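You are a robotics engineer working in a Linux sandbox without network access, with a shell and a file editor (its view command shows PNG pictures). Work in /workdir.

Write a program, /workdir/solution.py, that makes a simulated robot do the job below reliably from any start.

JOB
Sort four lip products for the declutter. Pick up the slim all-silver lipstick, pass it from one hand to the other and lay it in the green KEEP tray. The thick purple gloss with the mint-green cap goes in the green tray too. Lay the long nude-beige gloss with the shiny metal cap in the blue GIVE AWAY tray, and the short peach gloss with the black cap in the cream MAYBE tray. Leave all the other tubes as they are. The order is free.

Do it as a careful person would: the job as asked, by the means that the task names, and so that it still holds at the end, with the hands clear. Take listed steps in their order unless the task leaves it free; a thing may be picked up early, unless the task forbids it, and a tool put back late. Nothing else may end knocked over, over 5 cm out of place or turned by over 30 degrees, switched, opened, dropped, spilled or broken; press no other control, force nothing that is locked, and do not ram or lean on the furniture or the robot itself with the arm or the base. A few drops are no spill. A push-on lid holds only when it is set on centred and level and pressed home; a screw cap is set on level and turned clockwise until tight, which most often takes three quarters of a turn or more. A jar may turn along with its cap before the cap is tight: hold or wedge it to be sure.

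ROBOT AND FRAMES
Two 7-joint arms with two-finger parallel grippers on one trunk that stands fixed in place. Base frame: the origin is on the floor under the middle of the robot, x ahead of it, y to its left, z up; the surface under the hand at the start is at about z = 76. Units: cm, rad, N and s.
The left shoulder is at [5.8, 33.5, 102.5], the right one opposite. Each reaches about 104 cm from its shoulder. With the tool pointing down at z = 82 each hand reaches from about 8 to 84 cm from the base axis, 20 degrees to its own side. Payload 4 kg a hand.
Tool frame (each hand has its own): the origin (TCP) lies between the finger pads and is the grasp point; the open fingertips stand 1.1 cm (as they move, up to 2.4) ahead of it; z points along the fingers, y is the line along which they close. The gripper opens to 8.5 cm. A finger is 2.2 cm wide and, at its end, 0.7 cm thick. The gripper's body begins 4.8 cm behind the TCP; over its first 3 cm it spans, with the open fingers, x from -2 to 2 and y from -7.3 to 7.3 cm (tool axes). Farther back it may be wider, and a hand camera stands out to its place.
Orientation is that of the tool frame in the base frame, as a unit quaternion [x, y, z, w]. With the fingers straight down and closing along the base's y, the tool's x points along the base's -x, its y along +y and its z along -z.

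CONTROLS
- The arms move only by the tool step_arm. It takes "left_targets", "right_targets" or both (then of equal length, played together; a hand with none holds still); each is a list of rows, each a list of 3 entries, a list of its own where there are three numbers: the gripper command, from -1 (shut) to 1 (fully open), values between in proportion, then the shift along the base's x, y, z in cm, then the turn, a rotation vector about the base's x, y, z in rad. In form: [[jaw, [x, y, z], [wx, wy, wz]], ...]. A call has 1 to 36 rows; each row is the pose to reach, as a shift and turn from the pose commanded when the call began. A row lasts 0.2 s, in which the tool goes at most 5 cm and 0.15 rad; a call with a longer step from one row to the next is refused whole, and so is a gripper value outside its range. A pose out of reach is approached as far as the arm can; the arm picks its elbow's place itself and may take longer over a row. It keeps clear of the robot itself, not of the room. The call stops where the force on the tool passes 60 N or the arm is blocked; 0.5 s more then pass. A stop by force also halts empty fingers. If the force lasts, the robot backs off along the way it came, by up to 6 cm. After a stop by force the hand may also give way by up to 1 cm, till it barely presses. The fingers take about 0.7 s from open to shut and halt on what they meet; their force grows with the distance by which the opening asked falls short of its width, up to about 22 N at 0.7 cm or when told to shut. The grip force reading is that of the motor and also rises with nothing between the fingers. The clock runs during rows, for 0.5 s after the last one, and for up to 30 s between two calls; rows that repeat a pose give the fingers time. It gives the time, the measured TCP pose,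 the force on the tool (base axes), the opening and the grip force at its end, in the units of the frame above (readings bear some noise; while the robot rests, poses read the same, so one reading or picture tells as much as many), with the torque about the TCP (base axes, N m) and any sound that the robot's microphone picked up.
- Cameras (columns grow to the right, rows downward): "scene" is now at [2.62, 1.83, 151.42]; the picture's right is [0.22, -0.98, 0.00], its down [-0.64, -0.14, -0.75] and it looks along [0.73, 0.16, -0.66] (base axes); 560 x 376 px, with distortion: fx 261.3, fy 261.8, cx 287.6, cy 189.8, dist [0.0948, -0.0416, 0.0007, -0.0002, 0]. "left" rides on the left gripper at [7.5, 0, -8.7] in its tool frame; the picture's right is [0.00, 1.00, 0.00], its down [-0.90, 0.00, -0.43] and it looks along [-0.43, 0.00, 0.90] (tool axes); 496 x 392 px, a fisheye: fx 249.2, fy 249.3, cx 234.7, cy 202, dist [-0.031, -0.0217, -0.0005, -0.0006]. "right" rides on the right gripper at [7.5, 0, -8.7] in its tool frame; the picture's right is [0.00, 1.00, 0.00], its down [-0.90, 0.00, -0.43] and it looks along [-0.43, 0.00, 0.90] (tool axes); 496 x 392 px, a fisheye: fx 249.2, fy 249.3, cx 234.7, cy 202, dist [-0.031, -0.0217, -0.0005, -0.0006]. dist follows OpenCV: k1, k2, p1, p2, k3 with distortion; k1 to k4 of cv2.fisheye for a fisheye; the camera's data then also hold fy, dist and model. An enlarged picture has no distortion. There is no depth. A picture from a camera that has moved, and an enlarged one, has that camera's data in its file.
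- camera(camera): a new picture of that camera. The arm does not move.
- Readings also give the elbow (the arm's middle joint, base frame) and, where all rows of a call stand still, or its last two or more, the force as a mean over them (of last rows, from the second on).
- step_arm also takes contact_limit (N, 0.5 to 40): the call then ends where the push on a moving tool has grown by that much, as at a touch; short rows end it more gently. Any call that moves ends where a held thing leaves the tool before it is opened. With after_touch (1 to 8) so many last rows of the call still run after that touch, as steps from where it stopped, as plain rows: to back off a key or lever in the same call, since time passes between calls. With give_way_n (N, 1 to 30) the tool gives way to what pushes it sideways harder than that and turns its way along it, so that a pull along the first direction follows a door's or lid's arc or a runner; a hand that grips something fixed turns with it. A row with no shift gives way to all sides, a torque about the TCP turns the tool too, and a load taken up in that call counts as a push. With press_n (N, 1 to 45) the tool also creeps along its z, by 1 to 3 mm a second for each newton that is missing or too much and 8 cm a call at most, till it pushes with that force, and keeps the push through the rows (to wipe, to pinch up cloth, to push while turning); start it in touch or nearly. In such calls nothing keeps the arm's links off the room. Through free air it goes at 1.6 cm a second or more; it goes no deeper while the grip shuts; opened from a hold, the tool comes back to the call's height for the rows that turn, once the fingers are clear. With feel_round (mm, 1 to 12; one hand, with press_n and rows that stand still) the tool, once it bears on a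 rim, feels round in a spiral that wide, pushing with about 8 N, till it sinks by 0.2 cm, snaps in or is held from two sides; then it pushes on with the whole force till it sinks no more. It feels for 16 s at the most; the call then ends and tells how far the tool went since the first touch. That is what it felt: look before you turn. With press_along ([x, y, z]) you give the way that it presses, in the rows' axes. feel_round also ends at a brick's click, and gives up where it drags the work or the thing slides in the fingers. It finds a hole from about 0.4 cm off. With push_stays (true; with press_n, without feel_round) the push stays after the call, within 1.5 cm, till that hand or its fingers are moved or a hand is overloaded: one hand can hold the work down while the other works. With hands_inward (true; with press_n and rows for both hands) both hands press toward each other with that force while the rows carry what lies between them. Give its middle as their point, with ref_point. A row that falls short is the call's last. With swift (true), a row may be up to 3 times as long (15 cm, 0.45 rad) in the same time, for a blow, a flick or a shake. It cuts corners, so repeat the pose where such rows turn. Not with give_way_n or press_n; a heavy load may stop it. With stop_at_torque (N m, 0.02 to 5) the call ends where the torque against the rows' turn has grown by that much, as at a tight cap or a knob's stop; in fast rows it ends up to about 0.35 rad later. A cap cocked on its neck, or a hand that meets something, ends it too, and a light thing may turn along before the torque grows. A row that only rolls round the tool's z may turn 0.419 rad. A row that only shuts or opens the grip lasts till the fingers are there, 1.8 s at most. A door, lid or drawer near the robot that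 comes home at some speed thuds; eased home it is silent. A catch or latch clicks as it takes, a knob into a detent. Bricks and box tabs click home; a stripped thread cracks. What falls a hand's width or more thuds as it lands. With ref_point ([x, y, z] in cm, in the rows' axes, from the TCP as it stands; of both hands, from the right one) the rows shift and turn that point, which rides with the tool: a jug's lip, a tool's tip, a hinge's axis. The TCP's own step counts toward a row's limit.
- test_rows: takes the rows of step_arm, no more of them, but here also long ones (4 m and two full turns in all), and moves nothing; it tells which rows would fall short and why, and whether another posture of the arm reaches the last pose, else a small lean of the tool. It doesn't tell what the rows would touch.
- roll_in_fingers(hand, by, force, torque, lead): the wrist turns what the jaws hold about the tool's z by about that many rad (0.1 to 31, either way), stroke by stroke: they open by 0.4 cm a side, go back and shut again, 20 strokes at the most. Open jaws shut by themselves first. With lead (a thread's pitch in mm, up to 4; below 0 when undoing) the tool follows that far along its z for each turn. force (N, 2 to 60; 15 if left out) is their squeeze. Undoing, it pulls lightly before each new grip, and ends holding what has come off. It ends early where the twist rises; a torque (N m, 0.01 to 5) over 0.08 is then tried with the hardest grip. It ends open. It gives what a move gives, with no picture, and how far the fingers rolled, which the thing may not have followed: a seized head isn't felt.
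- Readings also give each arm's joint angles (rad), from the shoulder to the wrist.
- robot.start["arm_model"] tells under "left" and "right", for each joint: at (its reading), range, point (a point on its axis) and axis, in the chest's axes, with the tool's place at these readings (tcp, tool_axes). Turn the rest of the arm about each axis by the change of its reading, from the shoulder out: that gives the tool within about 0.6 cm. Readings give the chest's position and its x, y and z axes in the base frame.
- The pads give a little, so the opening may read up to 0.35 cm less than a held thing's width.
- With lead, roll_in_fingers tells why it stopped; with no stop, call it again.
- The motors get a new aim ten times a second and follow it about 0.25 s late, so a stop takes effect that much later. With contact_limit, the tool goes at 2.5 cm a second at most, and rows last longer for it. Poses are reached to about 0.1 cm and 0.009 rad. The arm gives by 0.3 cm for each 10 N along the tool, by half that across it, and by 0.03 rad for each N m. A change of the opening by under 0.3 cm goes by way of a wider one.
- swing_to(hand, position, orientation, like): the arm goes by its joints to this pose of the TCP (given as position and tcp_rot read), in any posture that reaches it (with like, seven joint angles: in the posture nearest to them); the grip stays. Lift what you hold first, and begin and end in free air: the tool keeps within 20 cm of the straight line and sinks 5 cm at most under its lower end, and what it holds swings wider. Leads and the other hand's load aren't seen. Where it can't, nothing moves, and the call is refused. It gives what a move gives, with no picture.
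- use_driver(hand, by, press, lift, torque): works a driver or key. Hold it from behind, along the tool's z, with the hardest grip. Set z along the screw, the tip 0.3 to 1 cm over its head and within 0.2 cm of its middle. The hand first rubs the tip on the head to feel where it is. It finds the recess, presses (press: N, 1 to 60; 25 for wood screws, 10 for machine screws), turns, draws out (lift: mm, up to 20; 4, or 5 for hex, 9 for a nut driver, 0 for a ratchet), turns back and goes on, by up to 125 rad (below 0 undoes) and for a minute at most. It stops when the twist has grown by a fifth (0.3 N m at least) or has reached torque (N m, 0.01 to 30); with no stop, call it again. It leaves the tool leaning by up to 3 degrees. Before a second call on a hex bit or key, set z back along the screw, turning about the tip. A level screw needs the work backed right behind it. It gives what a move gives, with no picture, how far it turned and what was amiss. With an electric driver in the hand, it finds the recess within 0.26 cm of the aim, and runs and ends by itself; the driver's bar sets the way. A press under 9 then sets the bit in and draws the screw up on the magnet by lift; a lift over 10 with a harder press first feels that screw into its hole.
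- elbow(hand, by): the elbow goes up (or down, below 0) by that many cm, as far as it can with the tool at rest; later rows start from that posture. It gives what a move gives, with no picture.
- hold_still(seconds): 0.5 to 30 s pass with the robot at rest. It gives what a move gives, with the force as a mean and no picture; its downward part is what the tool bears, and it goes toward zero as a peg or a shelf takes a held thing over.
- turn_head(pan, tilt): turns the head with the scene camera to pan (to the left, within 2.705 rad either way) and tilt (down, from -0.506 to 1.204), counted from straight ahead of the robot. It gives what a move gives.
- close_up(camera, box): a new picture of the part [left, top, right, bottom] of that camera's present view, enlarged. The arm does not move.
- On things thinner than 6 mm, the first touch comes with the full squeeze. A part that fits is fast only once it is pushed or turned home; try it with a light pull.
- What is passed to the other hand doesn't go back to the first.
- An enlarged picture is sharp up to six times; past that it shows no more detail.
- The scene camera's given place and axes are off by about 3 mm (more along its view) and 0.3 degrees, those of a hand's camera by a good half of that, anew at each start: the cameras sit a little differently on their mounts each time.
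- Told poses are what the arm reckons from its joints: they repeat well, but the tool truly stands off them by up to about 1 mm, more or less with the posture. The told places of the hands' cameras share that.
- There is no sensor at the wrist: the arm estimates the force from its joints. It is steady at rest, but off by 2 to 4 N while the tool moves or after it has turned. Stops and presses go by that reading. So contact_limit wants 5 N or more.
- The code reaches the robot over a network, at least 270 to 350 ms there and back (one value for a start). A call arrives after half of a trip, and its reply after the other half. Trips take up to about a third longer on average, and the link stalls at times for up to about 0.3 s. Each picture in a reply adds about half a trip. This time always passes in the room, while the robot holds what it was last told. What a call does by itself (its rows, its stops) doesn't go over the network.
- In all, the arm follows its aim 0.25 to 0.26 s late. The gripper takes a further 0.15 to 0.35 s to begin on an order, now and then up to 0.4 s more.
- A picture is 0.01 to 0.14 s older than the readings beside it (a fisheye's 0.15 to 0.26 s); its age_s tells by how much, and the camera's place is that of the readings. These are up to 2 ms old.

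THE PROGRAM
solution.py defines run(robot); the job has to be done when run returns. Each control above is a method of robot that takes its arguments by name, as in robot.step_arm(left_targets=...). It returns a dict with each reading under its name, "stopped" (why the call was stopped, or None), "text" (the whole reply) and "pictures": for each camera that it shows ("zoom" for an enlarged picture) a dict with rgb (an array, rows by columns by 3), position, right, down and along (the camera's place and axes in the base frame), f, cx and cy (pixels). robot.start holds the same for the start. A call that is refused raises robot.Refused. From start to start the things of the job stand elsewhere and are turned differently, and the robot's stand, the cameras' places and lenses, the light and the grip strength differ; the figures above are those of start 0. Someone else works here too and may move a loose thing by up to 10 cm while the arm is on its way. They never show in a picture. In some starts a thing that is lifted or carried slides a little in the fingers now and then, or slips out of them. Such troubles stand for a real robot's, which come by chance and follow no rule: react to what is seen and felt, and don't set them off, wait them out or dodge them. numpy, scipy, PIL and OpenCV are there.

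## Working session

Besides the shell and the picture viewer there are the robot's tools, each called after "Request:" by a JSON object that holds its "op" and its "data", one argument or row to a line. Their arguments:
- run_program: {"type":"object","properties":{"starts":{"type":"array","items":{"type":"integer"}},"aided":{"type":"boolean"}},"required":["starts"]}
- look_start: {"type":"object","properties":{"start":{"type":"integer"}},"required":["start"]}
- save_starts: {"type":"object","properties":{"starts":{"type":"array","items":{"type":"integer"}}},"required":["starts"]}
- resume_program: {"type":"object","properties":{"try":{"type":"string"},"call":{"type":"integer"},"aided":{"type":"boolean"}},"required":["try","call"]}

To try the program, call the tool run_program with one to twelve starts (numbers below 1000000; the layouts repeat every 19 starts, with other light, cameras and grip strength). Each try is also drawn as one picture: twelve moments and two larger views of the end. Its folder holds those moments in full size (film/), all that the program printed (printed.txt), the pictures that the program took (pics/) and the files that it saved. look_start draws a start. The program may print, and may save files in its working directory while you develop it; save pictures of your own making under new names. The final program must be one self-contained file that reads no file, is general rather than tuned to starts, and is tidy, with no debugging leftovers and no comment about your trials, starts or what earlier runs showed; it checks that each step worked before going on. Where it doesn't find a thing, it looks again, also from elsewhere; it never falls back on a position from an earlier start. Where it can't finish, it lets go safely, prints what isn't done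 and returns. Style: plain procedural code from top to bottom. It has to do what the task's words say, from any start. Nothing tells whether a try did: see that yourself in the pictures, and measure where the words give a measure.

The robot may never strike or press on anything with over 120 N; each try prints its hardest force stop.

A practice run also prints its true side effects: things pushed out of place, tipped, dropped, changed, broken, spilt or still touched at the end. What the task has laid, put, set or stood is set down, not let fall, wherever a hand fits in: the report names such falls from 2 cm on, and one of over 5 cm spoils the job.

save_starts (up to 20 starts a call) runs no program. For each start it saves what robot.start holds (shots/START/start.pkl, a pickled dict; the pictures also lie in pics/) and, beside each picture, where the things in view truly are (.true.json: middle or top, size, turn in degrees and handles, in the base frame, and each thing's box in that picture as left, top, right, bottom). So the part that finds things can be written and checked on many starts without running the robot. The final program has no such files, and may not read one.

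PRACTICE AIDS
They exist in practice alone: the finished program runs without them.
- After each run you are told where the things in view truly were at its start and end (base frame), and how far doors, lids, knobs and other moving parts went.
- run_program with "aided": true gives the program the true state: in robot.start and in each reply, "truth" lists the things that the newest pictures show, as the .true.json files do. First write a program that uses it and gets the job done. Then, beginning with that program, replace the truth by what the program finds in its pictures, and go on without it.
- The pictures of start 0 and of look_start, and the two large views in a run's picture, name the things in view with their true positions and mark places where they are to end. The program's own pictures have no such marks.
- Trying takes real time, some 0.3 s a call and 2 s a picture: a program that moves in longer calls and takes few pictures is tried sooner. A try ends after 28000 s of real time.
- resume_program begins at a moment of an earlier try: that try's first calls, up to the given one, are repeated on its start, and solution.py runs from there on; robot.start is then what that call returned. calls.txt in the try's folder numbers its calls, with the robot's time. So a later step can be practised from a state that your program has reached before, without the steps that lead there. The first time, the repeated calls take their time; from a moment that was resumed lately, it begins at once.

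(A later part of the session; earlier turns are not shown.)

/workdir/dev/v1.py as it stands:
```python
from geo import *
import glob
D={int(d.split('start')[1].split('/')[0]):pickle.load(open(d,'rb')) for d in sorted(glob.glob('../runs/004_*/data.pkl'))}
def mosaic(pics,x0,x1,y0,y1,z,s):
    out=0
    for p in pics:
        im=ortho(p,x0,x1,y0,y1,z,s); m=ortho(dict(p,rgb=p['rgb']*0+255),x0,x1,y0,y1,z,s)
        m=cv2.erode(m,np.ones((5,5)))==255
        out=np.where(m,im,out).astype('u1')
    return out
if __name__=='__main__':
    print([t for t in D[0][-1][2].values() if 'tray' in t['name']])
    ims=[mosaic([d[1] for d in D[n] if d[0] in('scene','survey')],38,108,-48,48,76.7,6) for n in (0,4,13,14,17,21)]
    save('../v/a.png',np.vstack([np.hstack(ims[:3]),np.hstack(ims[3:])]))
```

```bash
cd /workdir && cat src/p2.py
```

```text
# ---------------------------------------------------------------- planning

def wrist_offset(hand, places, angles):
    """The way from the shoulder to the wrist when the tool is at these places."""
    return places - WRIST_TO_TCP * tool_axes(angles)[:, 2] - LEFT_SHOULDER * [1, SIDE[hand], 1]


def within_reach(hand, pose):
    """The pose, drawn in as far as needed to keep the elbow bent."""
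    x, y, z = wrist_offset(hand, pose[:3], pose[3:])
    excess = max(np.hypot(x, y) - np.sqrt(LONGEST_STRETCH ** 2 - z ** 2), 0)
    return np.append(pose[:3] - excess * direction(np.arctan2(y, x)), pose[3:])


def strain(hand, places, angles):
    """The cost of holding the tool at these places and angles; infinite out of reach."""
    wrist = wrist_offset(hand, places, angles)
    stretch = np.linalg.norm(wrist, axis=-1)
    twist = np.abs(angles[0] - np.arctan2(wrist[..., 1], wrist[..., 0]))
    cost = 0.4 * np.maximum(stretch - 69, 0) ** 2 + np.maximum(twist - 1.5, 0)
    in_reach = (stretch > 33) & (stretch < LONGEST_STRETCH) & (twist < 2.25)
    return np.where(in_reach, cost, np.inf)


def crowding(room):
    """The cost of having only this much room."""
    return 8 * np.maximum(0.8 - room, 0) ** 2 + 0.3 * np.maximum(2 - room, 0)


def room_for(scene, name, points):
    """The least distance of each set of points from tray walls, other tubes and tall things."""
    height = points[..., 2] - TABLE
    clutter = scene["clutter"]
    behind = seen_at_level(clutter["eye"], points, TABLE + 0.7)
    # A thing that stands as high as a point covers the table from its foot to behind it.
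    tall = np.max([clutter_distance(clutter, place)
                   for place in (points, (points + behind) / 2, behind)], axis=0) - 1
    among_tubes = name in scene["tubes"] and outside(scene["tubes"][name], (9, 9), 9, points) < 0
    gaps = [np.where((height < 4) | among_tubes, 20, tall)]
    for tray in scene["trays"].values():
        wall = np.abs(outside(tray, (TRAY_INNER + TRAY_OUTER) / 2, 1.3, points)) - 0.35
        gaps.append(np.maximum(wall, height - TRAY_HEIGHT))
    for other in scene["done"] - {name}:
        shape = TUBES[other]
        beside = outside(scene["tubes"][other], (shape["length"] / 2, shape["radius"]), 0, points)
        gaps.append(np.maximum(beside, height - TRAY_FLOOR - 2 * shape["radius"]))
    return np.min(gaps, axis=0).min(axis=-1)


def make_grip(name, pitch, shift=0.0, by_ends=False, deeper=0.0):
    """How a tube sits in the tool frame when it lies level and the tool has that pitch.

    The pads reach down nearly to the tube's underside, or by deeper more, and meet it
    shift ahead of its middle. The axis points toward the cap.
    """
    shape = TUBES[name]
    width = shape["length"] if by_ends else 2 * shape["radius"]
    sin, cos = np.sin(pitch), np.cos(pitch)
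    ahead, above = np.array([cos, 0, sin]), np.array([sin, 0, -cos])
    depth = shape["radius"] - PAD_CLEARANCE + deeper
    contact = min(2.2, depth / max(sin, 0.01)) / cos
    middle = ([-1.1, 0, tip_reach(width)] + depth * above
              + (contact / 2 - depth * sin / cos - shift) * ahead)
    return {"name": name, "width": width, "pitch": pitch, "by_ends": by_ends, "middle": middle,
            "axis": np.array([0, 1, 0]) if by_ends else ahead}


def best_place(scene, hand, grip, area, step=0.3):
    """Cost and tool pose for laying a held tube down in a tray or an area of that size."""
    name = grip["name"]
    length, radius = TUBES[name]["length"], TUBES[name]["radius"]
    middle = np.append(area["at"][:2], floor_under(scene["trays"], area["at"]) + radius)
    spots = plane_grid(middle, (5.4, 2.7), step, level_axes(area["angle"])).reshape(-1, 3)
    gripper = np.vstack(hand_boxes(grip["width"] + 2 * RELEASE_GAP)) - grip["middle"]
    shared = any(TUBES[other]["tray"] == TUBES[name]["tray"]
                 for other in TUBES.keys() - scene["done"] - {name})
    leans = [(grip["pitch"], roll) for roll in (0, 0.13, -0.13, 0.26, -0.26)]
    if grip["by_ends"]:
        leans = [(pitch, 0) for pitch in PITCHES]
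    best = (np.inf, None)
    for lean, heading in itertools.product(leans, area.get("headings", HEADINGS)):
        angles = (heading, *lean)
        axes = tool_axes(angles)
        body, along = gripper @ axes.T, axes @ grip["axis"]
        across = np.cross(UP, along)
        drop = max(PAD_CLEARANCE - radius - body[:, 2].min(), 0)
        places = spots + drop * UP - axes @ grip["middle"]
        outline = np.array([part * length * along + side * radius * across
                            for part in np.linspace(-0.5, 0.5, 9) for side in (1, -1)])
        margin = -outside(area, TRAY_INNER, 1.0, spots[:, None] + outline[[0, 1, -2, -1]]).max(1)
        cost = strain(hand, places, angles) + 3 * drop + 0.02 * np.hypot(*(spots - middle).T[:2])
        cost += 1.5 * shared * np.maximum(2.2 - np.abs((spots - middle) @ across), 0)
        hopeful = (margin > 0.25) & (drop < 0.9) & (cost + crowding(margin) < best[0])
        for batch in np.array_split(np.flatnonzero(hopeful), 4):
            batch = batch[cost[batch] + crowding(margin[batch]) < best[0]]
            if len(batch):
                total = cost[batch] + sum(
                    crowding(room_for(scene, name, spots[batch, None] + points))
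                    for points in (outline, body + drop * UP))
                if total.min() < best[0]:
                    best = (total.min(), np.append(places[batch[total.argmin()]], angles))
    return best


def laying_cost(scene, hand, grip):
    """A quick estimate of the cost of getting a tube, held so, into its tray."""
    tray = scene["trays"][TUBES[grip["name"]]["tray"]]
    return 2 * grip["pitch"] + best_place(scene, hand, grip, tray, step=0.9)[0]


def grasp_pose(grip, tube):
    """The tool pose at which a lying tube sits in the fingers as the grip says."""
    heading = wrap(tube["angle"] + np.arctan2(grip["axis"][1], grip["axis"][0]))
    angles = (heading, grip["pitch"], 0)
    return np.append(tube["at"] - tool_axes(angles) @ grip["middle"], angles)


def grip_choices(scene, name):
    """Per hand, the grips it may take on a tube, with their cost and what comes "next".

    A grip that cannot go on to the "tray" or to the other "hand" goes to the "table",
    where the tube can be picked up in a better way.
    """
    giving = name == TO_PASS and not scene["passed"]
    hands = [scene["receiver"]] if name == TO_PASS and scene["passed"] else list(SIDE)
    if giving:
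        grips = [make_grip(name, pitch, **RECEIVER_GRIP) for pitch in PITCHES]
        least, scene["receiver"] = min((laying_cost(scene, hand, grip), hand)
                                       for hand in hands for grip in grips)
        costs = {}
    else:
        costs = {(hand, pitch): laying_cost(scene, hand, make_grip(name, pitch))
                 for hand in hands for pitch in PITCHES}
        least = min(costs.values())
    if least == np.inf:
        raise RuntimeError(f"the tray for the {name} is out of reach")
    choices = {hand: [] for hand in hands}

    def offer(hand, grip, cost, extra=0.0):
        cost, goal = min((cost, "hand" if giving else "tray"),
                         (least + REGRASP_COST + 2 * grip["pitch"], "table"))
        choices[hand] += [dict(grip, axis=way * grip["axis"], cost=cost + extra, next=goal)
                          for way in (1, -1)]

    for hand in hands:
        for pitch, shift in itertools.product(PITCHES, (0, 1, -1, 2, -2)):
            offer(hand, make_grip(name, pitch, shift), costs.get((hand, pitch), np.inf),
                  0.6 * abs(shift))
        if giving and hand != scene["receiver"]:
            for pitch in PITCHES[:4]:
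                offer(hand, make_grip(name, pitch, GIVER_SHIFT), least + 2 * pitch)
        if TUBES[name]["length"] < FULL_OPENING - 1.5:
            for shift in (0, 0.6, -0.6):
                grip = make_grip(name, 0, shift, by_ends=True)
                offer(hand, grip, laying_cost(scene, hand, grip), 1.5 + abs(shift))
    return choices


def best_grasp(scene, hand, tube, pictures, grips):
    """Cost, grip and finger opening for picking a tube up without touching its neighbours."""
    near = clutter_map(pictures, scene["trays"], tube["at"], (10, 10), 0.1, without=tube)
    best = (np.inf, None, None)
    for grip, gap in itertools.product(grips, (1.2, 0.7, 0.4)):
        pose = grasp_pose(grip, tube)
        opening = min(grip["width"] + 2 * gap, FULL_OPENING)
        cost = grip["cost"] + strain(hand, pose[:3] + 4 * UP, pose[3:]) + crowding(gap)
        if cost < best[0]:
            points = to_base(pose, np.vstack(hand_boxes(opening) + hand_boxes(grip["width"])))
            low = points[points[:, 2] < TABLE + 1.6]
            cost += crowding(room_for(scene, tube["name"], points))
            cost += crowding(clutter_distance(near, low).min())
            if cost < best[0]:
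                best = (cost, grip, opening)
    return best


def free_area(scene):
    """An empty piece of table that both hands reach, for tubes lying crosswise."""
    spots = plane_grid(np.array([50.0, 0.0, TABLE]), (6, 14), 1.0).reshape(-1, 3)
    room = np.min([clutter_distance(scene["clutter"], spots),
                   *(outside(tray, TRAY_OUTER, 1.5, spots) for tray in scene["trays"].values())],
                  axis=0)
    worth = np.minimum(room, 11) - 0.2 * np.linalg.norm(spots - spots.mean(axis=0), axis=1)
    return {"at": spots[worth.argmax()], "angle": np.pi / 2, "headings": (np.pi / 2, -np.pi / 2)}


def handover_poses(scene, given, taken):
    """Poses of the giving and the receiving hand, leaning toward each other at a right angle."""
    lean = SIDE[scene["receiver"]] * np.pi / 4
    receiver_axes = tool_axes((0, 0, -lean))
    tilt = receiver_axes @ tool_axes((0, taken["pitch"], -lean)).T
    giver_axes = tilt @ tool_axes((0, given["pitch"], lean))
    middle = free_area(scene)["at"] + (CARRY_HEIGHT + 0.5) * UP
    return [np.append(middle - axes @ grip["middle"], tool_angles(axes))
            for axes, grip in ((giver_axes, given), (receiver_axes, taken))]


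def best_view(scene, spot):
    """Cost, hand and tool pose for a look at a spot with a hand camera."""
    views = []
    for hand, pitch in itertools.product(SIDE, PITCHES):
        x, y, _ = spot - LEFT_SHOULDER * [1, SIDE[hand], 1]
        angles = (np.arctan2(y, x), pitch, 0)
        pose = np.append(spot + 4 * UP - 10 * tool_axes(angles)[:, 2], angles)
        room = room_for(scene, None, to_base(pose, np.vstack(hand_boxes(FULL_OPENING))))
        cost = strain(hand, pose[:3], angles) + pitch if room > 1 else np.inf
        views.append((cost, hand, pose))
    return min(views, key=lambda view: view[0])
```

```bash
cd /workdir && cat src/p3.py; cat src/dbg.py
```

```text
# ---------------------------------------------------------------- moving and looking

def pose_of(rig, hand):
    axes = Rotation.from_quat(rig["reading"][f"{hand}_tcp_rot"]).as_matrix()
    return np.append(rig["reading"][f"{hand}_position"], tool_angles(axes))


def turn_between(begin, end):
    return Rotation.from_matrix(tool_axes(end[3:]) @ tool_axes(begin[3:]).T).as_rotvec()


def play(rig, hand, path, **options):
    """Take a hand along a list of poses, of which the first is where it stands."""
    jaw = float(np.clip(2 * rig["opening"][hand] / FULL_OPENING - 1, -1, 1))
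    for first in range(0, len(path) - 1, 36):
        rows = [[jaw, (pose - path[first])[:3].tolist(), turn_between(path[first], pose).tolist()]
                for pose in path[first + 1:first + 37]]
        rig["reading"] = rig["robot"].step_arm(**{f"{hand}_targets": rows}, **options)
        if rig["reading"]["stopped"]:
            break


def set_opening(rig, hand, opening):
    rig["opening"][hand] = opening
    play(rig, hand, [pose_of(rig, hand)] * 4)


def release(rig, hand, gap=RELEASE_GAP):
    set_opening(rig, hand, rig["held"].pop(hand)["width"] + 2 * gap)


def check_holds(rig):
    """Raise if the width of a hand's fingers shows that the tube it should hold is not there."""
    for hand, grip in rig["held"].items():
        if not -0.6 < rig["reading"][f"{hand}_grip_width"] - grip["width"] < 0.45:
            release(rig, hand, gap=1.0)
            raise RuntimeError(f"the {hand} hand has not got the {grip['name']}")


def close_on(rig, hand, grip):
    set_opening(rig, hand, grip["width"] - 1.1)
    rig["held"][hand] = grip
    check_holds(rig)


def move(rig, hand, *goals, short_by=0.5, **options):
    """Move smoothly through poses; raise if the hand ends short of the last or a tube is lost."""
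    path = [pose_of(rig, hand)]
    for goal in goals:
        change = goal - path[-1]
        count = 2 + int(max(np.linalg.norm(change[:3]) / 2.6, np.abs(change[3:]).sum() / 0.085))
        eased = (1 - np.cos(np.linspace(0, np.pi, count + 1)[1:])) / 2
        path += [within_reach(hand, pose) for pose in path[-1] + np.outer(eased, change)]
    play(rig, hand, path + path[-1:], **options)
    check_holds(rig)
    reached = pose_of(rig, hand)
    if (np.linalg.norm((reached - path[-1])[:3]) > short_by
            or np.linalg.norm(turn_between(reached, path[-1])) > 0.06):
        raise RuntimeError(f"the {hand} hand stopped short")


def aloft(pose):
    """The pose, lifted above the things on the table."""
    return raised(pose, max(TRAVEL_HEIGHT - pose[2], 0))


def park(rig, hand):
    """Bring an empty hand out to its own side, where it hides nothing."""
    goal = PARK_POSE * [1, SIDE[hand], 1, 1, 1, 1]
    pose = pose_of(rig, hand)
    if np.abs(pose - goal).max() < 0.5:
        return
    if pose[2] < TRAVEL_HEIGHT - 1:
        clear = raised(pose, 0, back=5)
        move(rig, hand, clear, aloft(clear), short_by=3)
    turn = Rotation.from_matrix(tool_axes(goal[3:])).as_quat()
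    rig["reading"] = rig["robot"].swing_to(hand=hand, position=goal[:3].tolist(),
                                           orientation=turn.tolist(), like=PARK_JOINTS)


def travel(rig, hand, goal, opening):
    """Bring an empty hand to a pose, with the other hand out of its way."""
    if OTHER[hand] not in rig["held"]:
        park(rig, OTHER[hand])
    rig["opening"][hand] = opening
    pose = pose_of(rig, hand)
    far = np.linalg.norm((goal - pose)[:2]) > 12
    overhead = [aloft(pose), aloft(goal)] if far else []
    move(rig, hand, *overhead, goal)


def hand_picture(rig, hand):
    """A picture from a hand's camera, with the grippers blanked out."""
    picture = dict(rig["robot"].camera(camera=hand)["pictures"][hand])
    blank = np.zeros(picture["rgb"].shape[:2], np.uint8)
    for owner in SIDE:
        for box in hand_boxes(rig["reading"][f"{owner}_grip_width"])[:12]:
            column, row = project(picture, to_base(pose_of(rig, owner), box))
            pixels = np.column_stack([column, row])[column > -1e3]
            if len(pixels):
                cv2.fillConvexPoly(blank, cv2.convexHull(np.rint(pixels).astype(np.int32)), 1)
    picture["tone"] = tones(picture["rgb"])
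    picture["tone"][cv2.dilate(blank, np.ones((7, 7), np.uint8)) > 0] = np.nan
    return picture


def survey(rig, scene):
    """Park both hands and take the table in: one whole picture and four enlarged parts."""
    for hand in SIDE:
        park(rig, hand)
    whole = rig["robot"].camera(camera="scene")["pictures"]["scene"]
    rows, columns = whole["rgb"].shape[:2]
    pictures = [whole]
    for quarter in itertools.product((-0.5, 0.5), repeat=2):
        middle = WORK_MIDDLE + np.append(quarter * WORK_HALF_SIZE, 0)
        column, row = project(whole, plane_grid(middle, WORK_HALF_SIZE / 2 + 1, 2.0))
        box = np.clip([column.min(), row.min(), column.max(), row.max()], 0, [columns, rows] * 2)
        reply = rig["robot"].close_up(camera="scene", box=box.astype(int).tolist())
        pictures.append(reply["pictures"]["zoom"])
    scene["pictures"] = [dict(picture, tone=tones(picture["rgb"])) for picture in pictures]
    trays = {colour: find_tray(colour, scene["pictures"], WORK_MIDDLE, WORK_HALF_SIZE)
             for colour in TRAYS}
    scene["trays"] = {colour: tray for colour, tray in trays.items() if tray}
    scene["clutter"] = clutter_map(scene["pictures"], scene["trays"], WORK_MIDDLE,
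                                   WORK_HALF_SIZE + 12, 0.25)


def close_looks(rig, scene, spots):
    """Pictures of the spots in turn, each with its spot, from whichever hand gets there."""
    for spot in spots:
        cost, hand, pose = best_view(scene, np.append(spot[:2], TABLE))
        if cost < np.inf:
            travel(rig, hand, pose, FULL_OPENING)
            yield [hand_picture(rig, hand)], spot


def locate_tray(rig, scene, colour):
    """Make sure that a tray's place is known, searching with the hand cameras if need be."""
    if colour in scene["trays"]:
        return
    spots = plane_grid(WORK_MIDDLE, (18, 27), 18.0).reshape(-1, 3)[::-1]
    for pictures, spot in close_looks(rig, scene, spots):
        tray = find_tray(colour, pictures, spot, (12, 12))
        if tray:
            scene["trays"][colour] = tray
            return
    raise RuntimeError(f"the {colour} tray is not to be seen")


def locate_tube(rig, scene, name):
    """Find a tube: where it was last, else anywhere in the survey, else with the hand cameras."""
    likely = [scene["tubes"][name]["at"]] if name in scene["tubes"] else []
    for middle, half_size in [*((spot, (12, 12)) for spot in likely), (WORK_MIDDLE, WORK_HALF_SIZE)]:
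        tube = find_tube(name, scene["pictures"], scene["trays"], middle, half_size)
        if tube and all(np.linalg.norm(tube["at"] - at) > 2 for at in scene["doubted"][name]):
            return tube
    likely.append(scene["trays"][TUBES[name]["tray"]]["at"])
    spots = plane_grid(WORK_MIDDLE - [3, 0, 0], (24, 32), 16.0).reshape(-1, 3)
    spots = sorted(spots, key=lambda spot: np.linalg.norm(spot - likely[0]))
    for pictures, spot in close_looks(rig, scene, likely + spots):
        tube = find_tube(name, pictures, scene["trays"], spot, (12, 12))
        if tube:
            return tube
    raise RuntimeError(f"the {name} is not to be seen")


# ---------------------------------------------------------------- the job

def pick_up(rig, scene, tube):
    """Pick a tube up with the hand that suits it best, and return that hand."""
    name = tube["name"]
    choices = grip_choices(scene, name)
    grasps = {hand: best_grasp(scene, hand, tube, scene["pictures"], grips)
              for hand, grips in choices.items()}
    hand = min(grasps, key=lambda side: grasps[side][0])
    _, grip, opening = grasps[hand]
    for _ in range(3):
        if not grip:
            break
        pose = grasp_pose(grip, tube)
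        travel(rig, hand, raised(pose, 4, back=5), max(opening, 5))
        pictures = [hand_picture(rig, hand)]
        expected = tube["at"]
        tube = find_tube(name, pictures, scene["trays"], expected, (12, 12))
        if not tube:
            scene["doubted"][name].append(expected)
            raise RuntimeError(f"the {name} is not where it was seen")
        scene["tubes"][name] = tube
        _, grip, opening = best_grasp(scene, hand, tube, pictures, choices[hand])
        change = grip and grasp_pose(grip, tube) - pose
        if grip and np.linalg.norm(change[:3]) < 3 and np.abs(change[3:]).max() < 0.3:
            break
    if not grip:
        raise RuntimeError(f"the {name} is out of the {hand} hand's reach")

    travel(rig, hand, raised(grasp_pose(grip, tube), 3.5, back=1), opening)
    expected = tube["at"]
    tube = fit_tube(TUBES[name], [hand_picture(rig, hand)], expected, tube["angle"])
    if tube["score"] < 0.7 * LEAST_MATCH or np.linalg.norm(tube["at"] - expected) > 1:
        raise RuntimeError(f"the {name} has moved")
    pose = grasp_pose(grip, tube)
    move(rig, hand, raised(pose, 3))
    move(rig, hand, pose, short_by=0.3, contact_limit=10)
    close_on(rig, hand, grip)
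    move(rig, hand, raised(pose, TABLE + CARRY_HEIGHT - tube["at"][2]))
    return hand


def pass_over(rig, scene, giver):
    """Pass the held tube to the other hand, low over free table, and return that hand."""
    receiver, given = OTHER[giver], rig["held"][giver]
    grips = [make_grip(given["name"], pitch, **RECEIVER_GRIP)
             for pitch in PITCHES if pitch >= given["pitch"]]
    taken = min(grips, key=lambda grip: laying_cost(scene, receiver, grip))
    taken.update(axis=np.sign(given["axis"][0]) * taken["axis"], next="tray")
    giver_pose, receiver_pose = handover_poses(scene, given, taken)
    move(rig, giver, np.append(giver_pose[:2], pose_of(rig, giver)[2:]), giver_pose)
    travel(rig, receiver, raised(receiver_pose, 0, back=7), taken["width"] + 2.4)
    hand_picture(rig, receiver)
    move(rig, receiver, raised(receiver_pose, 0, back=3))
    move(rig, receiver, receiver_pose, short_by=0.3, contact_limit=10)
    close_on(rig, receiver, taken)
    release(rig, giver, gap=0.8)
    check_holds(rig)
    scene["passed"] = True
    park(rig, giver)
    return receiver


def carry_to(rig, hand, pose):
    """Level the held tube, then carry it, just clear of the trays, to above a pose."""
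    middle = rig["held"][hand]["middle"]
    now = pose_of(rig, hand)
    level = np.array([*now[:4], pose[4], 0])
    level[:3] += to_base(now, middle) - to_base(level, middle)
    height = TABLE + CARRY_HEIGHT + TUBES[rig["held"][hand]["name"]]["radius"]
    move(rig, hand, *(raised(goal, height - to_base(goal, middle)[2]) for goal in (level, pose)))


def set_down(rig, hand, pose):
    """Lower the held tube to a pose, let it go and draw the hand back."""
    carry_to(rig, hand, pose)
    move(rig, hand, pose, short_by=0.8, contact_limit=8)
    release(rig, hand)
    move(rig, hand, raised(pose, 3.5))
    travel(rig, hand, raised(pose, 4, back=7), FULL_OPENING)


def lay_on_table(rig, scene, hand):
    grip = rig["held"][hand]
    _, pose = best_place(scene, hand, grip, free_area(scene))
    if pose is None:
        raise RuntimeError(f"there is no free place for the {grip['name']}")
    set_down(rig, hand, pose)


def lay_in_tray(rig, scene, hand):
    """Lay the held tube in its tray, after a close look at where the tray stands now."""
    grip = rig["held"][hand]
    colour = TUBES[grip["name"]]["tray"]
    moved = np.inf
    for _ in range(4):
        tray = scene["trays"][colour]
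        _, pose = best_place(scene, hand, grip, tray)
        if pose is None:
            break
        if moved < 2:
            set_down(rig, hand, pose)
            axis = tool_axes(pose[3:]) @ grip["axis"]
            laid = {"name": grip["name"], "at": to_base(pose, grip["middle"]), "angle": np.arctan2(axis[1], axis[0])}
            scene["tubes"][grip["name"]] = find_tube(grip["name"], [hand_picture(rig, hand)], scene["trays"], laid["at"], (4, 4)) or laid
            scene["done"].add(grip["name"])
            return
        carry_to(rig, hand, pose)
        pictures = [hand_picture(rig, hand)]
        seen = fit_tray(tray, pictures) or find_tray(colour, pictures, tray["at"], (11, 11))
        if not seen:
            raise RuntimeError(f"the {colour} tray is not where it was seen")
        scene["trays"][colour] = seen
        moved = np.linalg.norm(seen["at"] - tray["at"])
    raise RuntimeError(f"the {hand} hand finds no place in the {colour} tray")


def lies_in(tray, tube):
    half = TUBES[tube["name"]]["length"] / 2
    ends = tube["at"] + np.outer((-half, half), direction(tube["angle"]))
    return outside(tray, TRAY_INNER, 1.0, ends).max() < 0.3


def advance(rig, scene, name):
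    """See whether a tube is sorted; if it is not, take it a step further. True if sorted."""
    colour = TUBES[name]["tray"]
    scene["done"].discard(name)
    locate_tray(rig, scene, colour)
    tube = scene["tubes"][name] = locate_tube(rig, scene, name)
    if lies_in(scene["trays"][colour], tube) and (name != TO_PASS or scene["passed"]):
        scene["done"].add(name)
        return True
    hand = pick_up(rig, scene, tube)
    if rig["held"][hand]["next"] == "hand":
        hand = pass_over(rig, scene, hand)
    if rig["held"][hand]["next"] == "tray":
        lay_in_tray(rig, scene, hand)
    else:
        lay_on_table(rig, scene, hand)
    return False


def let_go(rig, scene):
    """Lay down whatever is still held: on free table, or failing that where the hand is."""
    for hand in list(rig["held"]):
        try:
            park(rig, OTHER[hand])
            lay_on_table(rig, scene, hand)
        except (RuntimeError, rig["robot"].Refused):
            if hand in rig["held"]:
                pose = pose_of(rig, hand)
                play(rig, hand, np.linspace(pose, raised(pose, TABLE - pose[2]), 20),
                     contact_limit=8)
                release(rig, hand)


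def run(robot):
    rig = {"robot": robot, "reading": robot.turn_head(pan=0.0, tilt=0.83), "held": {},
           "opening": dict.fromkeys(SIDE, FULL_OPENING)}
    scene = {"tubes": {}, "done": set(), "passed": False, "receiver": None,
             "doubted": {name: [] for name in TUBES}}
    for name in TUBES:
        for _ in range(5):
            try:
                survey(rig, scene)
                advance(rig, scene, name)
            except (RuntimeError, robot.Refused) as trouble:
                print(f"Trying again: {trouble}.")
                let_go(rig, scene)
            if name in scene["done"]:
                break
    survey(rig, scene)
    print("Not done:", TUBES.keys() - scene["done"])


# ---- development wrapper
import pickle as _pk, time as _tm, traceback as _tb, sys as _sys
np.set_printoptions(precision=2, suppress=True, linewidth=200)
_run = run
_NAME={'nude gloss':'nude lip gloss','purple gloss':'orchid shimmer lip gloss','silver lipstick':'slim cherry lipstick','peach gloss':'peach mini lip gloss'}
_OFF={'nude lip gloss':1.58,'orchid shimmer lip gloss':1.13,'slim cherry lipstick':2.45,'peach mini lip gloss':1.35}
_TR={'green':'keep tray','cream':'maybe tray','blue':'give away tray'}
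_G={'T':{},'r':None,'n':0,'pics':[],'f':None}
def _log(*a):
    print(f"[{_G['n']} t{_G['r']['time']:.0f}]",*a,file=_G['f'],flush=True)
def _true(name,near=None):
    t=_G['T'].get(_NAME[name])
    if not t or 'yaw' not in t: return None
    k=np.radians(t.get('tilt',90)); o=[(np.array(t['centre'])+_OFF[_NAME[name]]*(direction(a)*np.sin(k)+UP*np.cos(k)),a,t.get('tilt')) for a in np.radians([t['yaw']+90,t['yaw']-90])]
    return o[0] if near is None else min(o,key=lambda q:np.linalg.norm(q[0]-near))
class _Proxy:
    def __init__(s,r): s.r=r; s.start=r.start; s.Refused=r.Refused
    def __getattr__(s,k):
        def call(**kw):
            try: r=getattr(s.r,k)(**kw)
            except s.r.Refused as e: _G['n']+=1; _log('REFUSED',k,e); raise
            _G['n']+=1
            if 'left_position' in r: _G['r']=r
            for t in r.get('truth',[]) or []:
                if 'tray' in t['name'] and 'top' not in t: t=dict(t,top=t['centre'][:2]+[76.4]); t.pop('centre')
                key='centre' if 'centre' in t else 'top'; o=_G['T'].get(t['name'])
                if o and key in o and key in t and np.linalg.norm(np.subtract(t[key],o[key]))>.25 and not any(t['name'].startswith(v) for v in _NAME.values()) and 'wand' not in t['name']: _log('MOVED',t['name'],o[key],t[key],o.get('yaw'),t.get('yaw'))
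                _G['T'][t['name']]=t
            if 'truth' in r: _G['fresh']={t['name'] for t in r['truth'] or []}
            if r.get('stopped'): _log('STOPPED',k,r['stopped'])
            for l in r['text'].split('\n'):
                if 'sound' in l or 'heard' in l: _log('SOUND',l[:200])
            for c,p in r.get('pictures',{}).items():
                f=_sys._getframe(1); tag='<'.join(x.name for x in _tb.extract_stack()[-2:-7:-1] if x.name not in('g','hand_picture'))
                q=dict(p); q['rgb']=cv2.imencode('.png',p['rgb'])[1]
                _G['pics'].append((_G['n'],tag,c,q,dict(_G['T']),{a:b for a,b in _G['r'].items() if a not in('pictures','truth','text','arm_model')}))
            return r
        return call
def _wrap(name,after):
    f=globals()[name]
    def g(*a,**k):
        out=f(*a,**k); after(out,*a,**k); return out
    globals()[name]=g
def _tube(tag,name,out):
    t=_true(name,out and out['at'])
    if out is None: _log(tag,name,None,'true',t); return
    e='' if t is None else f"err {level_axes(t[1])@(out['at']-t[0])} {np.degrees(wrap(out['angle']-t[1])):.0f} z{t[0][2]} tilt{t[2]}"
    _log(tag,name,out['at'],f"{np.degrees(wrap(out['angle'])):.0f} s{out['score']:.2f}",e)
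_wrap('find_tube',lambda out,name,pics,*a,**k:_tube('find'+str(len(pics)),name,out))
def _tray(out,c,pics,*a):
    t=_G['T'].get(_TR[c])
    if out is None: _log('tray',len(pics),c,None,t); return
    e=np.zeros(3) if t is None else np.r_[(out['at']-t['top'])[:2],np.degrees(wrap(2*(out['angle']-np.radians(t['yaw'])))/2)]
    if len(pics)==1 or abs(e[:2]).max()>1.3 or abs(e[2])>4 or _G['n']<12: _log('tray',len(pics),c,out['at'][:2],f"{np.degrees(out['angle']):.0f}",'err',e)
_wrap('find_tray',_tray)
def _ft(out,guess,pics):
    if _sys._getframe(2).f_code.co_name!='find_tray':
        c=min(_TR,key=lambda c:np.linalg.norm(_G['T'].get(_TR[c],{'top':np.zeros(3)})['top']-guess['at'])); _tray(out,c,pics)
_wrap('fit_tray',_ft)
def _g(g): return g and f"p{np.degrees(g['pitch']):.0f} ends{int(g['by_ends'])} mid{g['middle']} ax{g['axis']} {g.get('next')}"
_wrap('best_grasp',lambda out,scene,hand,*a:_log('grasp',hand,f"c{float(out[0]):.1f}",_g(out[1]),out[2]))
_wrap('best_place',lambda out,scene,hand,grip,area,**k:k or _log('place',hand,f"c{out[0]:.1f}",None if out[1] is None else np.r_[out[1][:3],np.degrees(out[1][3:])]))
def _inhand(out,rig,hand,*a):
    for h,g in rig['held'].items():
        p=pose_of(rig,h); t=_true(g['name'],to_base(p,g['middle']))
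        if t and _NAME[g['name']] in _G.get('fresh',()):
            A=tool_axes(p[3:]); off=(t[0]-p[:3])@A-g['middle']; dt=t[2]-np.degrees(np.arccos((A@g['axis'])[2]))
            if abs(off).max()>.35 or abs(dt)>3: _log('INHAND',h,g['name'],off,f'dtilt {dt:.0f}','w',rig['reading'][h+'_grip_width'])
_wrap('hand_picture',_inhand)
_wrap('set_opening',lambda out,rig,hand,o:_log('jaw',hand,f"{o:.2f}",'w',rig['reading'][hand+'_grip_width'],'F',rig['reading'][hand+'_finger_force'],rig['reading'][hand+'_wrist_force'],pose_of(rig,hand)[:3]))
def _mv(out,rig,hand,path,**k):
    e=pose_of(rig,hand)-path[-1]; _inhand(0,rig,hand)
    if abs(e[:3]).max()>.15 or abs(e[3:]).max()>.02: _log('move off',hand,e,'goal',path[-1],rig['reading'][hand+'_joint angles'])
_wrap('play',_mv)
def run(robot):
    global print
    _G.update(f=open('log.txt','w'),r=robot.start,T={},n=0,pics=[]); t0=_tm.time(); c0=_tm.process_time()
    import builtins
    def print(*a,**k):
        if 'file' in k: builtins.print(*a,**k)
        else: _log('PRINT',*a)
    try: _run(_Proxy(robot))
    except Exception: _log(_tb.format_exc()); raise
    finally:
        _log('END real',round(_tm.time()-t0),'cpu',round(_tm.process_time()-c0)); _pk.dump(_G['pics'],open('data.pkl','wb'))
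```

```bash
cd /workdir && ls runs dev shots | head -150; cat dev/rl.py dev/ds.py dev/t9.py dev/t6.py dev/sum.sh
```

```text
dev:
ds.py
geo.py
grip.py
lint.py
plan1.py
plan2.py
rl.py
sum.sh
t1.py
t2.py
t3.py
t4.py
t5.py
t6.py
t7.py
t8.py
t9.py
v1.py
v2.py
v3.py
v4.py

runs:
002_start0
003_start0
004_start0
004_start1
004_start10
004_start11
004_start13
004_start14
004_start17
004_start21
004_start22
004_start24
004_start25
004_start4
006_start0
007_start0
008_start0
009_start0
009_start11
009_start13
009_start21
010_start1
010_start10
010_start11
010_start12
010_start13
010_start3
010_start5
010_start7

shots:
0
1
10
100
1001
10010
11
12
13
14
15
16
17
18
2
20011
2002
21
3
30012
3003
4
40013
4004
5
50014
5005
6
60015
6006
7
70016
7007
8
80017
8008
9
90018
9009
import pickle,glob,sys,time
exec(open('/workdir/src/p1.py').read()+open('/workdir/src/p2.py').read()+open('/workdir/src/p3.py').read())
np.set_printoptions(precision=2,suppress=True,linewidth=200)
NAME={'nude gloss':'nude lip gloss','purple gloss':'orchid shimmer lip gloss','silver lipstick':'slim cherry lipstick','peach gloss':'peach mini lip gloss'}
OFF={'nude lip gloss':1.58,'orchid shimmer lip gloss':1.13,'slim cherry lipstick':2.45,'peach mini lip gloss':1.35}
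TR={'green':'keep tray','cream':'maybe tray','blue':'give away tray'}
def loadrun(d):
    out={}
    for n,tag,c,q,T,r in pickle.load(open(f'/workdir/runs/{d}/data.pkl','rb')):
        q['rgb']=cv2.imdecode(q['rgb'],1); out[n]=dict(n=n,tag=tag,cam=c,pic=q,T=T,r=r)
    return out
class Fake:
    def __init__(s,e): s.e=e
    def camera(s,camera): return {'pictures':{camera:s.e['pic']}}
def toned(e):
    if e['cam'] in SIDE: return hand_picture({'robot':Fake(e),'reading':e['r'],'held':{}},e['cam'])
    return dict(e['pic'],tone=tones(e['pic']['rgb']))
def trays_of(T): return {c:{'at':np.r_[T[k]['top'][:2],76.],'angle':np.radians(T[k]['yaw'])} for c,k in TR.items() if k in T}
def save(name,rgb): cv2.imwrite('/workdir/v/'+name,np.ascontiguousarray(rgb[...,::-1]))
def sheet(ims,cols,size=None,labels=None):
    size=size or ims[0].shape[1::-1]; ims=[cv2.resize(np.ascontiguousarray(i),size,interpolation=cv2.INTER_AREA) for i in ims]
    for i,l in zip(ims,labels or []): cv2.putText(i,str(l),(3,14),0,.5,(255,255,0),1)
    ims+=[ims[0]*0]*(-len(ims)%cols)
    return np.vstack([np.hstack(ims[i:i+cols]) for i in range(0,len(ims),cols)])
def flatrgb(pics,grid):
    return np.nan_to_num(flatten([dict(p,tone=np.where(np.isnan(p['tone']),np.nan,p['rgb']).astype('f4')) for p in pics],grid)).astype('u1')
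if __name__=='__main__':
    R=loadrun(sys.argv[1]); ns=list(map(int,sys.argv[2:]))
    save('a.png',sheet([R[n]['pic']['rgb'] for n in ns],3,(496,392),ns))
from rl import *
import os
OBJ={'nude':('nude lip gloss',1.58,' wand'),'purple':('orchid shimmer lip gloss',1.13,' wand'),'silver':('slim cherry lipstick',2.45,' cap'),'peach':('peach mini lip gloss',1.35,' wand'),'pearl':('pearl lip oil',1.15,' wand'),'clear':('clear lip gloss',1.55,' wand'),'coral':('coral lip gloss',1.55,' wand')}
FULL={'nude':'nude gloss','purple':'purple gloss','silver':'silver lipstick','peach':'peach gloss'}
def true_pose(T,k):
    if k=='brush':
        t=T.get('makeup brush')
        return t and (np.r_[(t['centre']-3.4*direction(np.radians(t['yaw'])))[:2],76.7],np.radians(t['yaw']))
    n,off,suf=OBJ[k]; t=T.get(n); w=T.get(n+suf)
    if not t or 'yaw' not in t: return None
    a=np.radians(t['yaw']+90)
    if w and np.linalg.norm(np.subtract(w['centre'],t['centre']))<5.2 and np.subtract(w['centre'],t['centre'])@direction(a)<0: a+=np.pi
    return np.array(t['centre'])+off*direction(a),a
def views(pattern):
    for d in sorted(glob.glob('/workdir/runs/'+pattern+'/data.pkl')):
        d=d.split('/')[-2]; R=loadrun(d)
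        for n,e in R.items():
            if e['cam']=='scene' and n+4 in R: yield d,n,'survey',[R[n+i] for i in range(5)],R[n+4]['T']
            elif e['cam'] in SIDE: yield d,n,e['tag'],[e],e['T']
from ds import *
import v1
def allviews():
    yield from views('0[01][089]*')
    for n,D in v1.D.items():
        if n==21: continue
        yield f'4_{n}',0,'survey',[dict(cam='scene',pic=d[1],r=d[3]) for d in D[:5]],D[4][2]
        for i,(tag,p,T,r) in enumerate(D):
            if tag.endswith('high'):
                cam=min(SIDE,key=lambda h:np.linalg.norm(np.subtract(r[h+'_position'],p['position'])))
                yield f'4_{n}',i,'pick_up',[dict(cam=cam,pic=p,r=r)],T
if __name__=='__main__':
  rows={}; seen=set()
  for d,n,tag,es,T in allviews():
    if not(tag=='survey' or 'pick_up' in tag): continue
    pics=None
    for k,names in (('nude',('nude','silver')),('silver',('nude','silver')),('pearl',('nude','silver')),('clear',('silver',)),('brush',('silver','peach')),('peach',('peach',)),('purple',('purple',))):
        tp=true_pose(T,k)
        if not tp or tp[0][2]>76.95+.3*(k=='purple'): continue
        if tag=='survey':
            key=(d,k,*tp[0].round())
            if key in seen: continue
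            seen.add(key)
        elif np.linalg.norm((tp[0]-es[0]['r'][es[0]['cam']+'_position'])[:2])>(9 if k in('pearl','clear') else 6.5): continue
        pics=pics or [toned(e) for e in es]
        for nm in names:
            s=TUBES[FULL[nm]]
            at,turn,sc,f=max(((*fit_in_plane(s,pics,tp[0],level_axes(tp[1]+f),(2.2,1.3 if tag=='survey' and k!='clear' else .6),range(-2,7 if k=='purple' else 3,2)),f) for f in (0,np.pi)),key=lambda f:f[2])
            if sc<.4 and k!=nm: continue
            ax=level_axes(tp[1]+f+turn); feat=[sc]
            for c,a,b,h in s['parts']:
                feat+=list(np.nanmedian(flatten(pics,plane_grid(at+ax[0]*(a+b)/2,((b-a)/2,h*.7),.08,ax)),axis=(0,1)))
            L=s['length']/2
            w=lambda c,h:likeness(flatten(pics,plane_grid(at+ax[0]*c,(h,.35),.08,ax)),'wood').mean()
            feat+=[max(w(s['parts'][0][1]+.6,.4),w(s['parts'][1][2]-.6,.4)),min(w(-L-1.2,.5),w(L+1.2,.5))]
            rows.setdefault((nm,k,tag=='survey'),[]).append(feat)
  for k,v in sorted(rows.items()):
    v=np.array(v); print(k,len(v)); print('   ',v.min(0)); print('   ',v.max(0))
from rl import *
ims=[];lab=[]
for d in sys.argv[1:]:
    R=loadrun(d); ns=[n for n in R if R[n]['tag']=='hand_picture<g' or 1]
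    ns=[n for n in R if R[n]['cam'] in SIDE and R[n]['r'][R[n]['cam']+'_grip_width']>8 and R[n]['r'][R[n]['cam']+'_position'][0]>68]
    for n in ns[:4]: ims.append(R[n]['pic']['rgb'][50:300,100:380]); lab.append(n)
    last=[toned(R[n]) for n in sorted(R)[-5:]]
    for c,t in trays_of(R[max(R)]['T']).items(): ims.append(flatrgb(last,plane_grid(t['at']+UP,(11,12),.08))[::-1,::-1]); lab.append(c)
    ims.append(ims[-1]*0); lab.append('')
save('a.png',sheet(ims,4,(392,350),lab))
#!/bin/sh
for d in /workdir/runs/$1_*; do echo "== $(basename $d)"; grep -E "PRINT|STOP|MOVED|None|SOUND|move off|INHAND|END|REFUS|Error" $d/log.txt | grep -vE "${2:-xxxx}" | cut -c1-150; done
```

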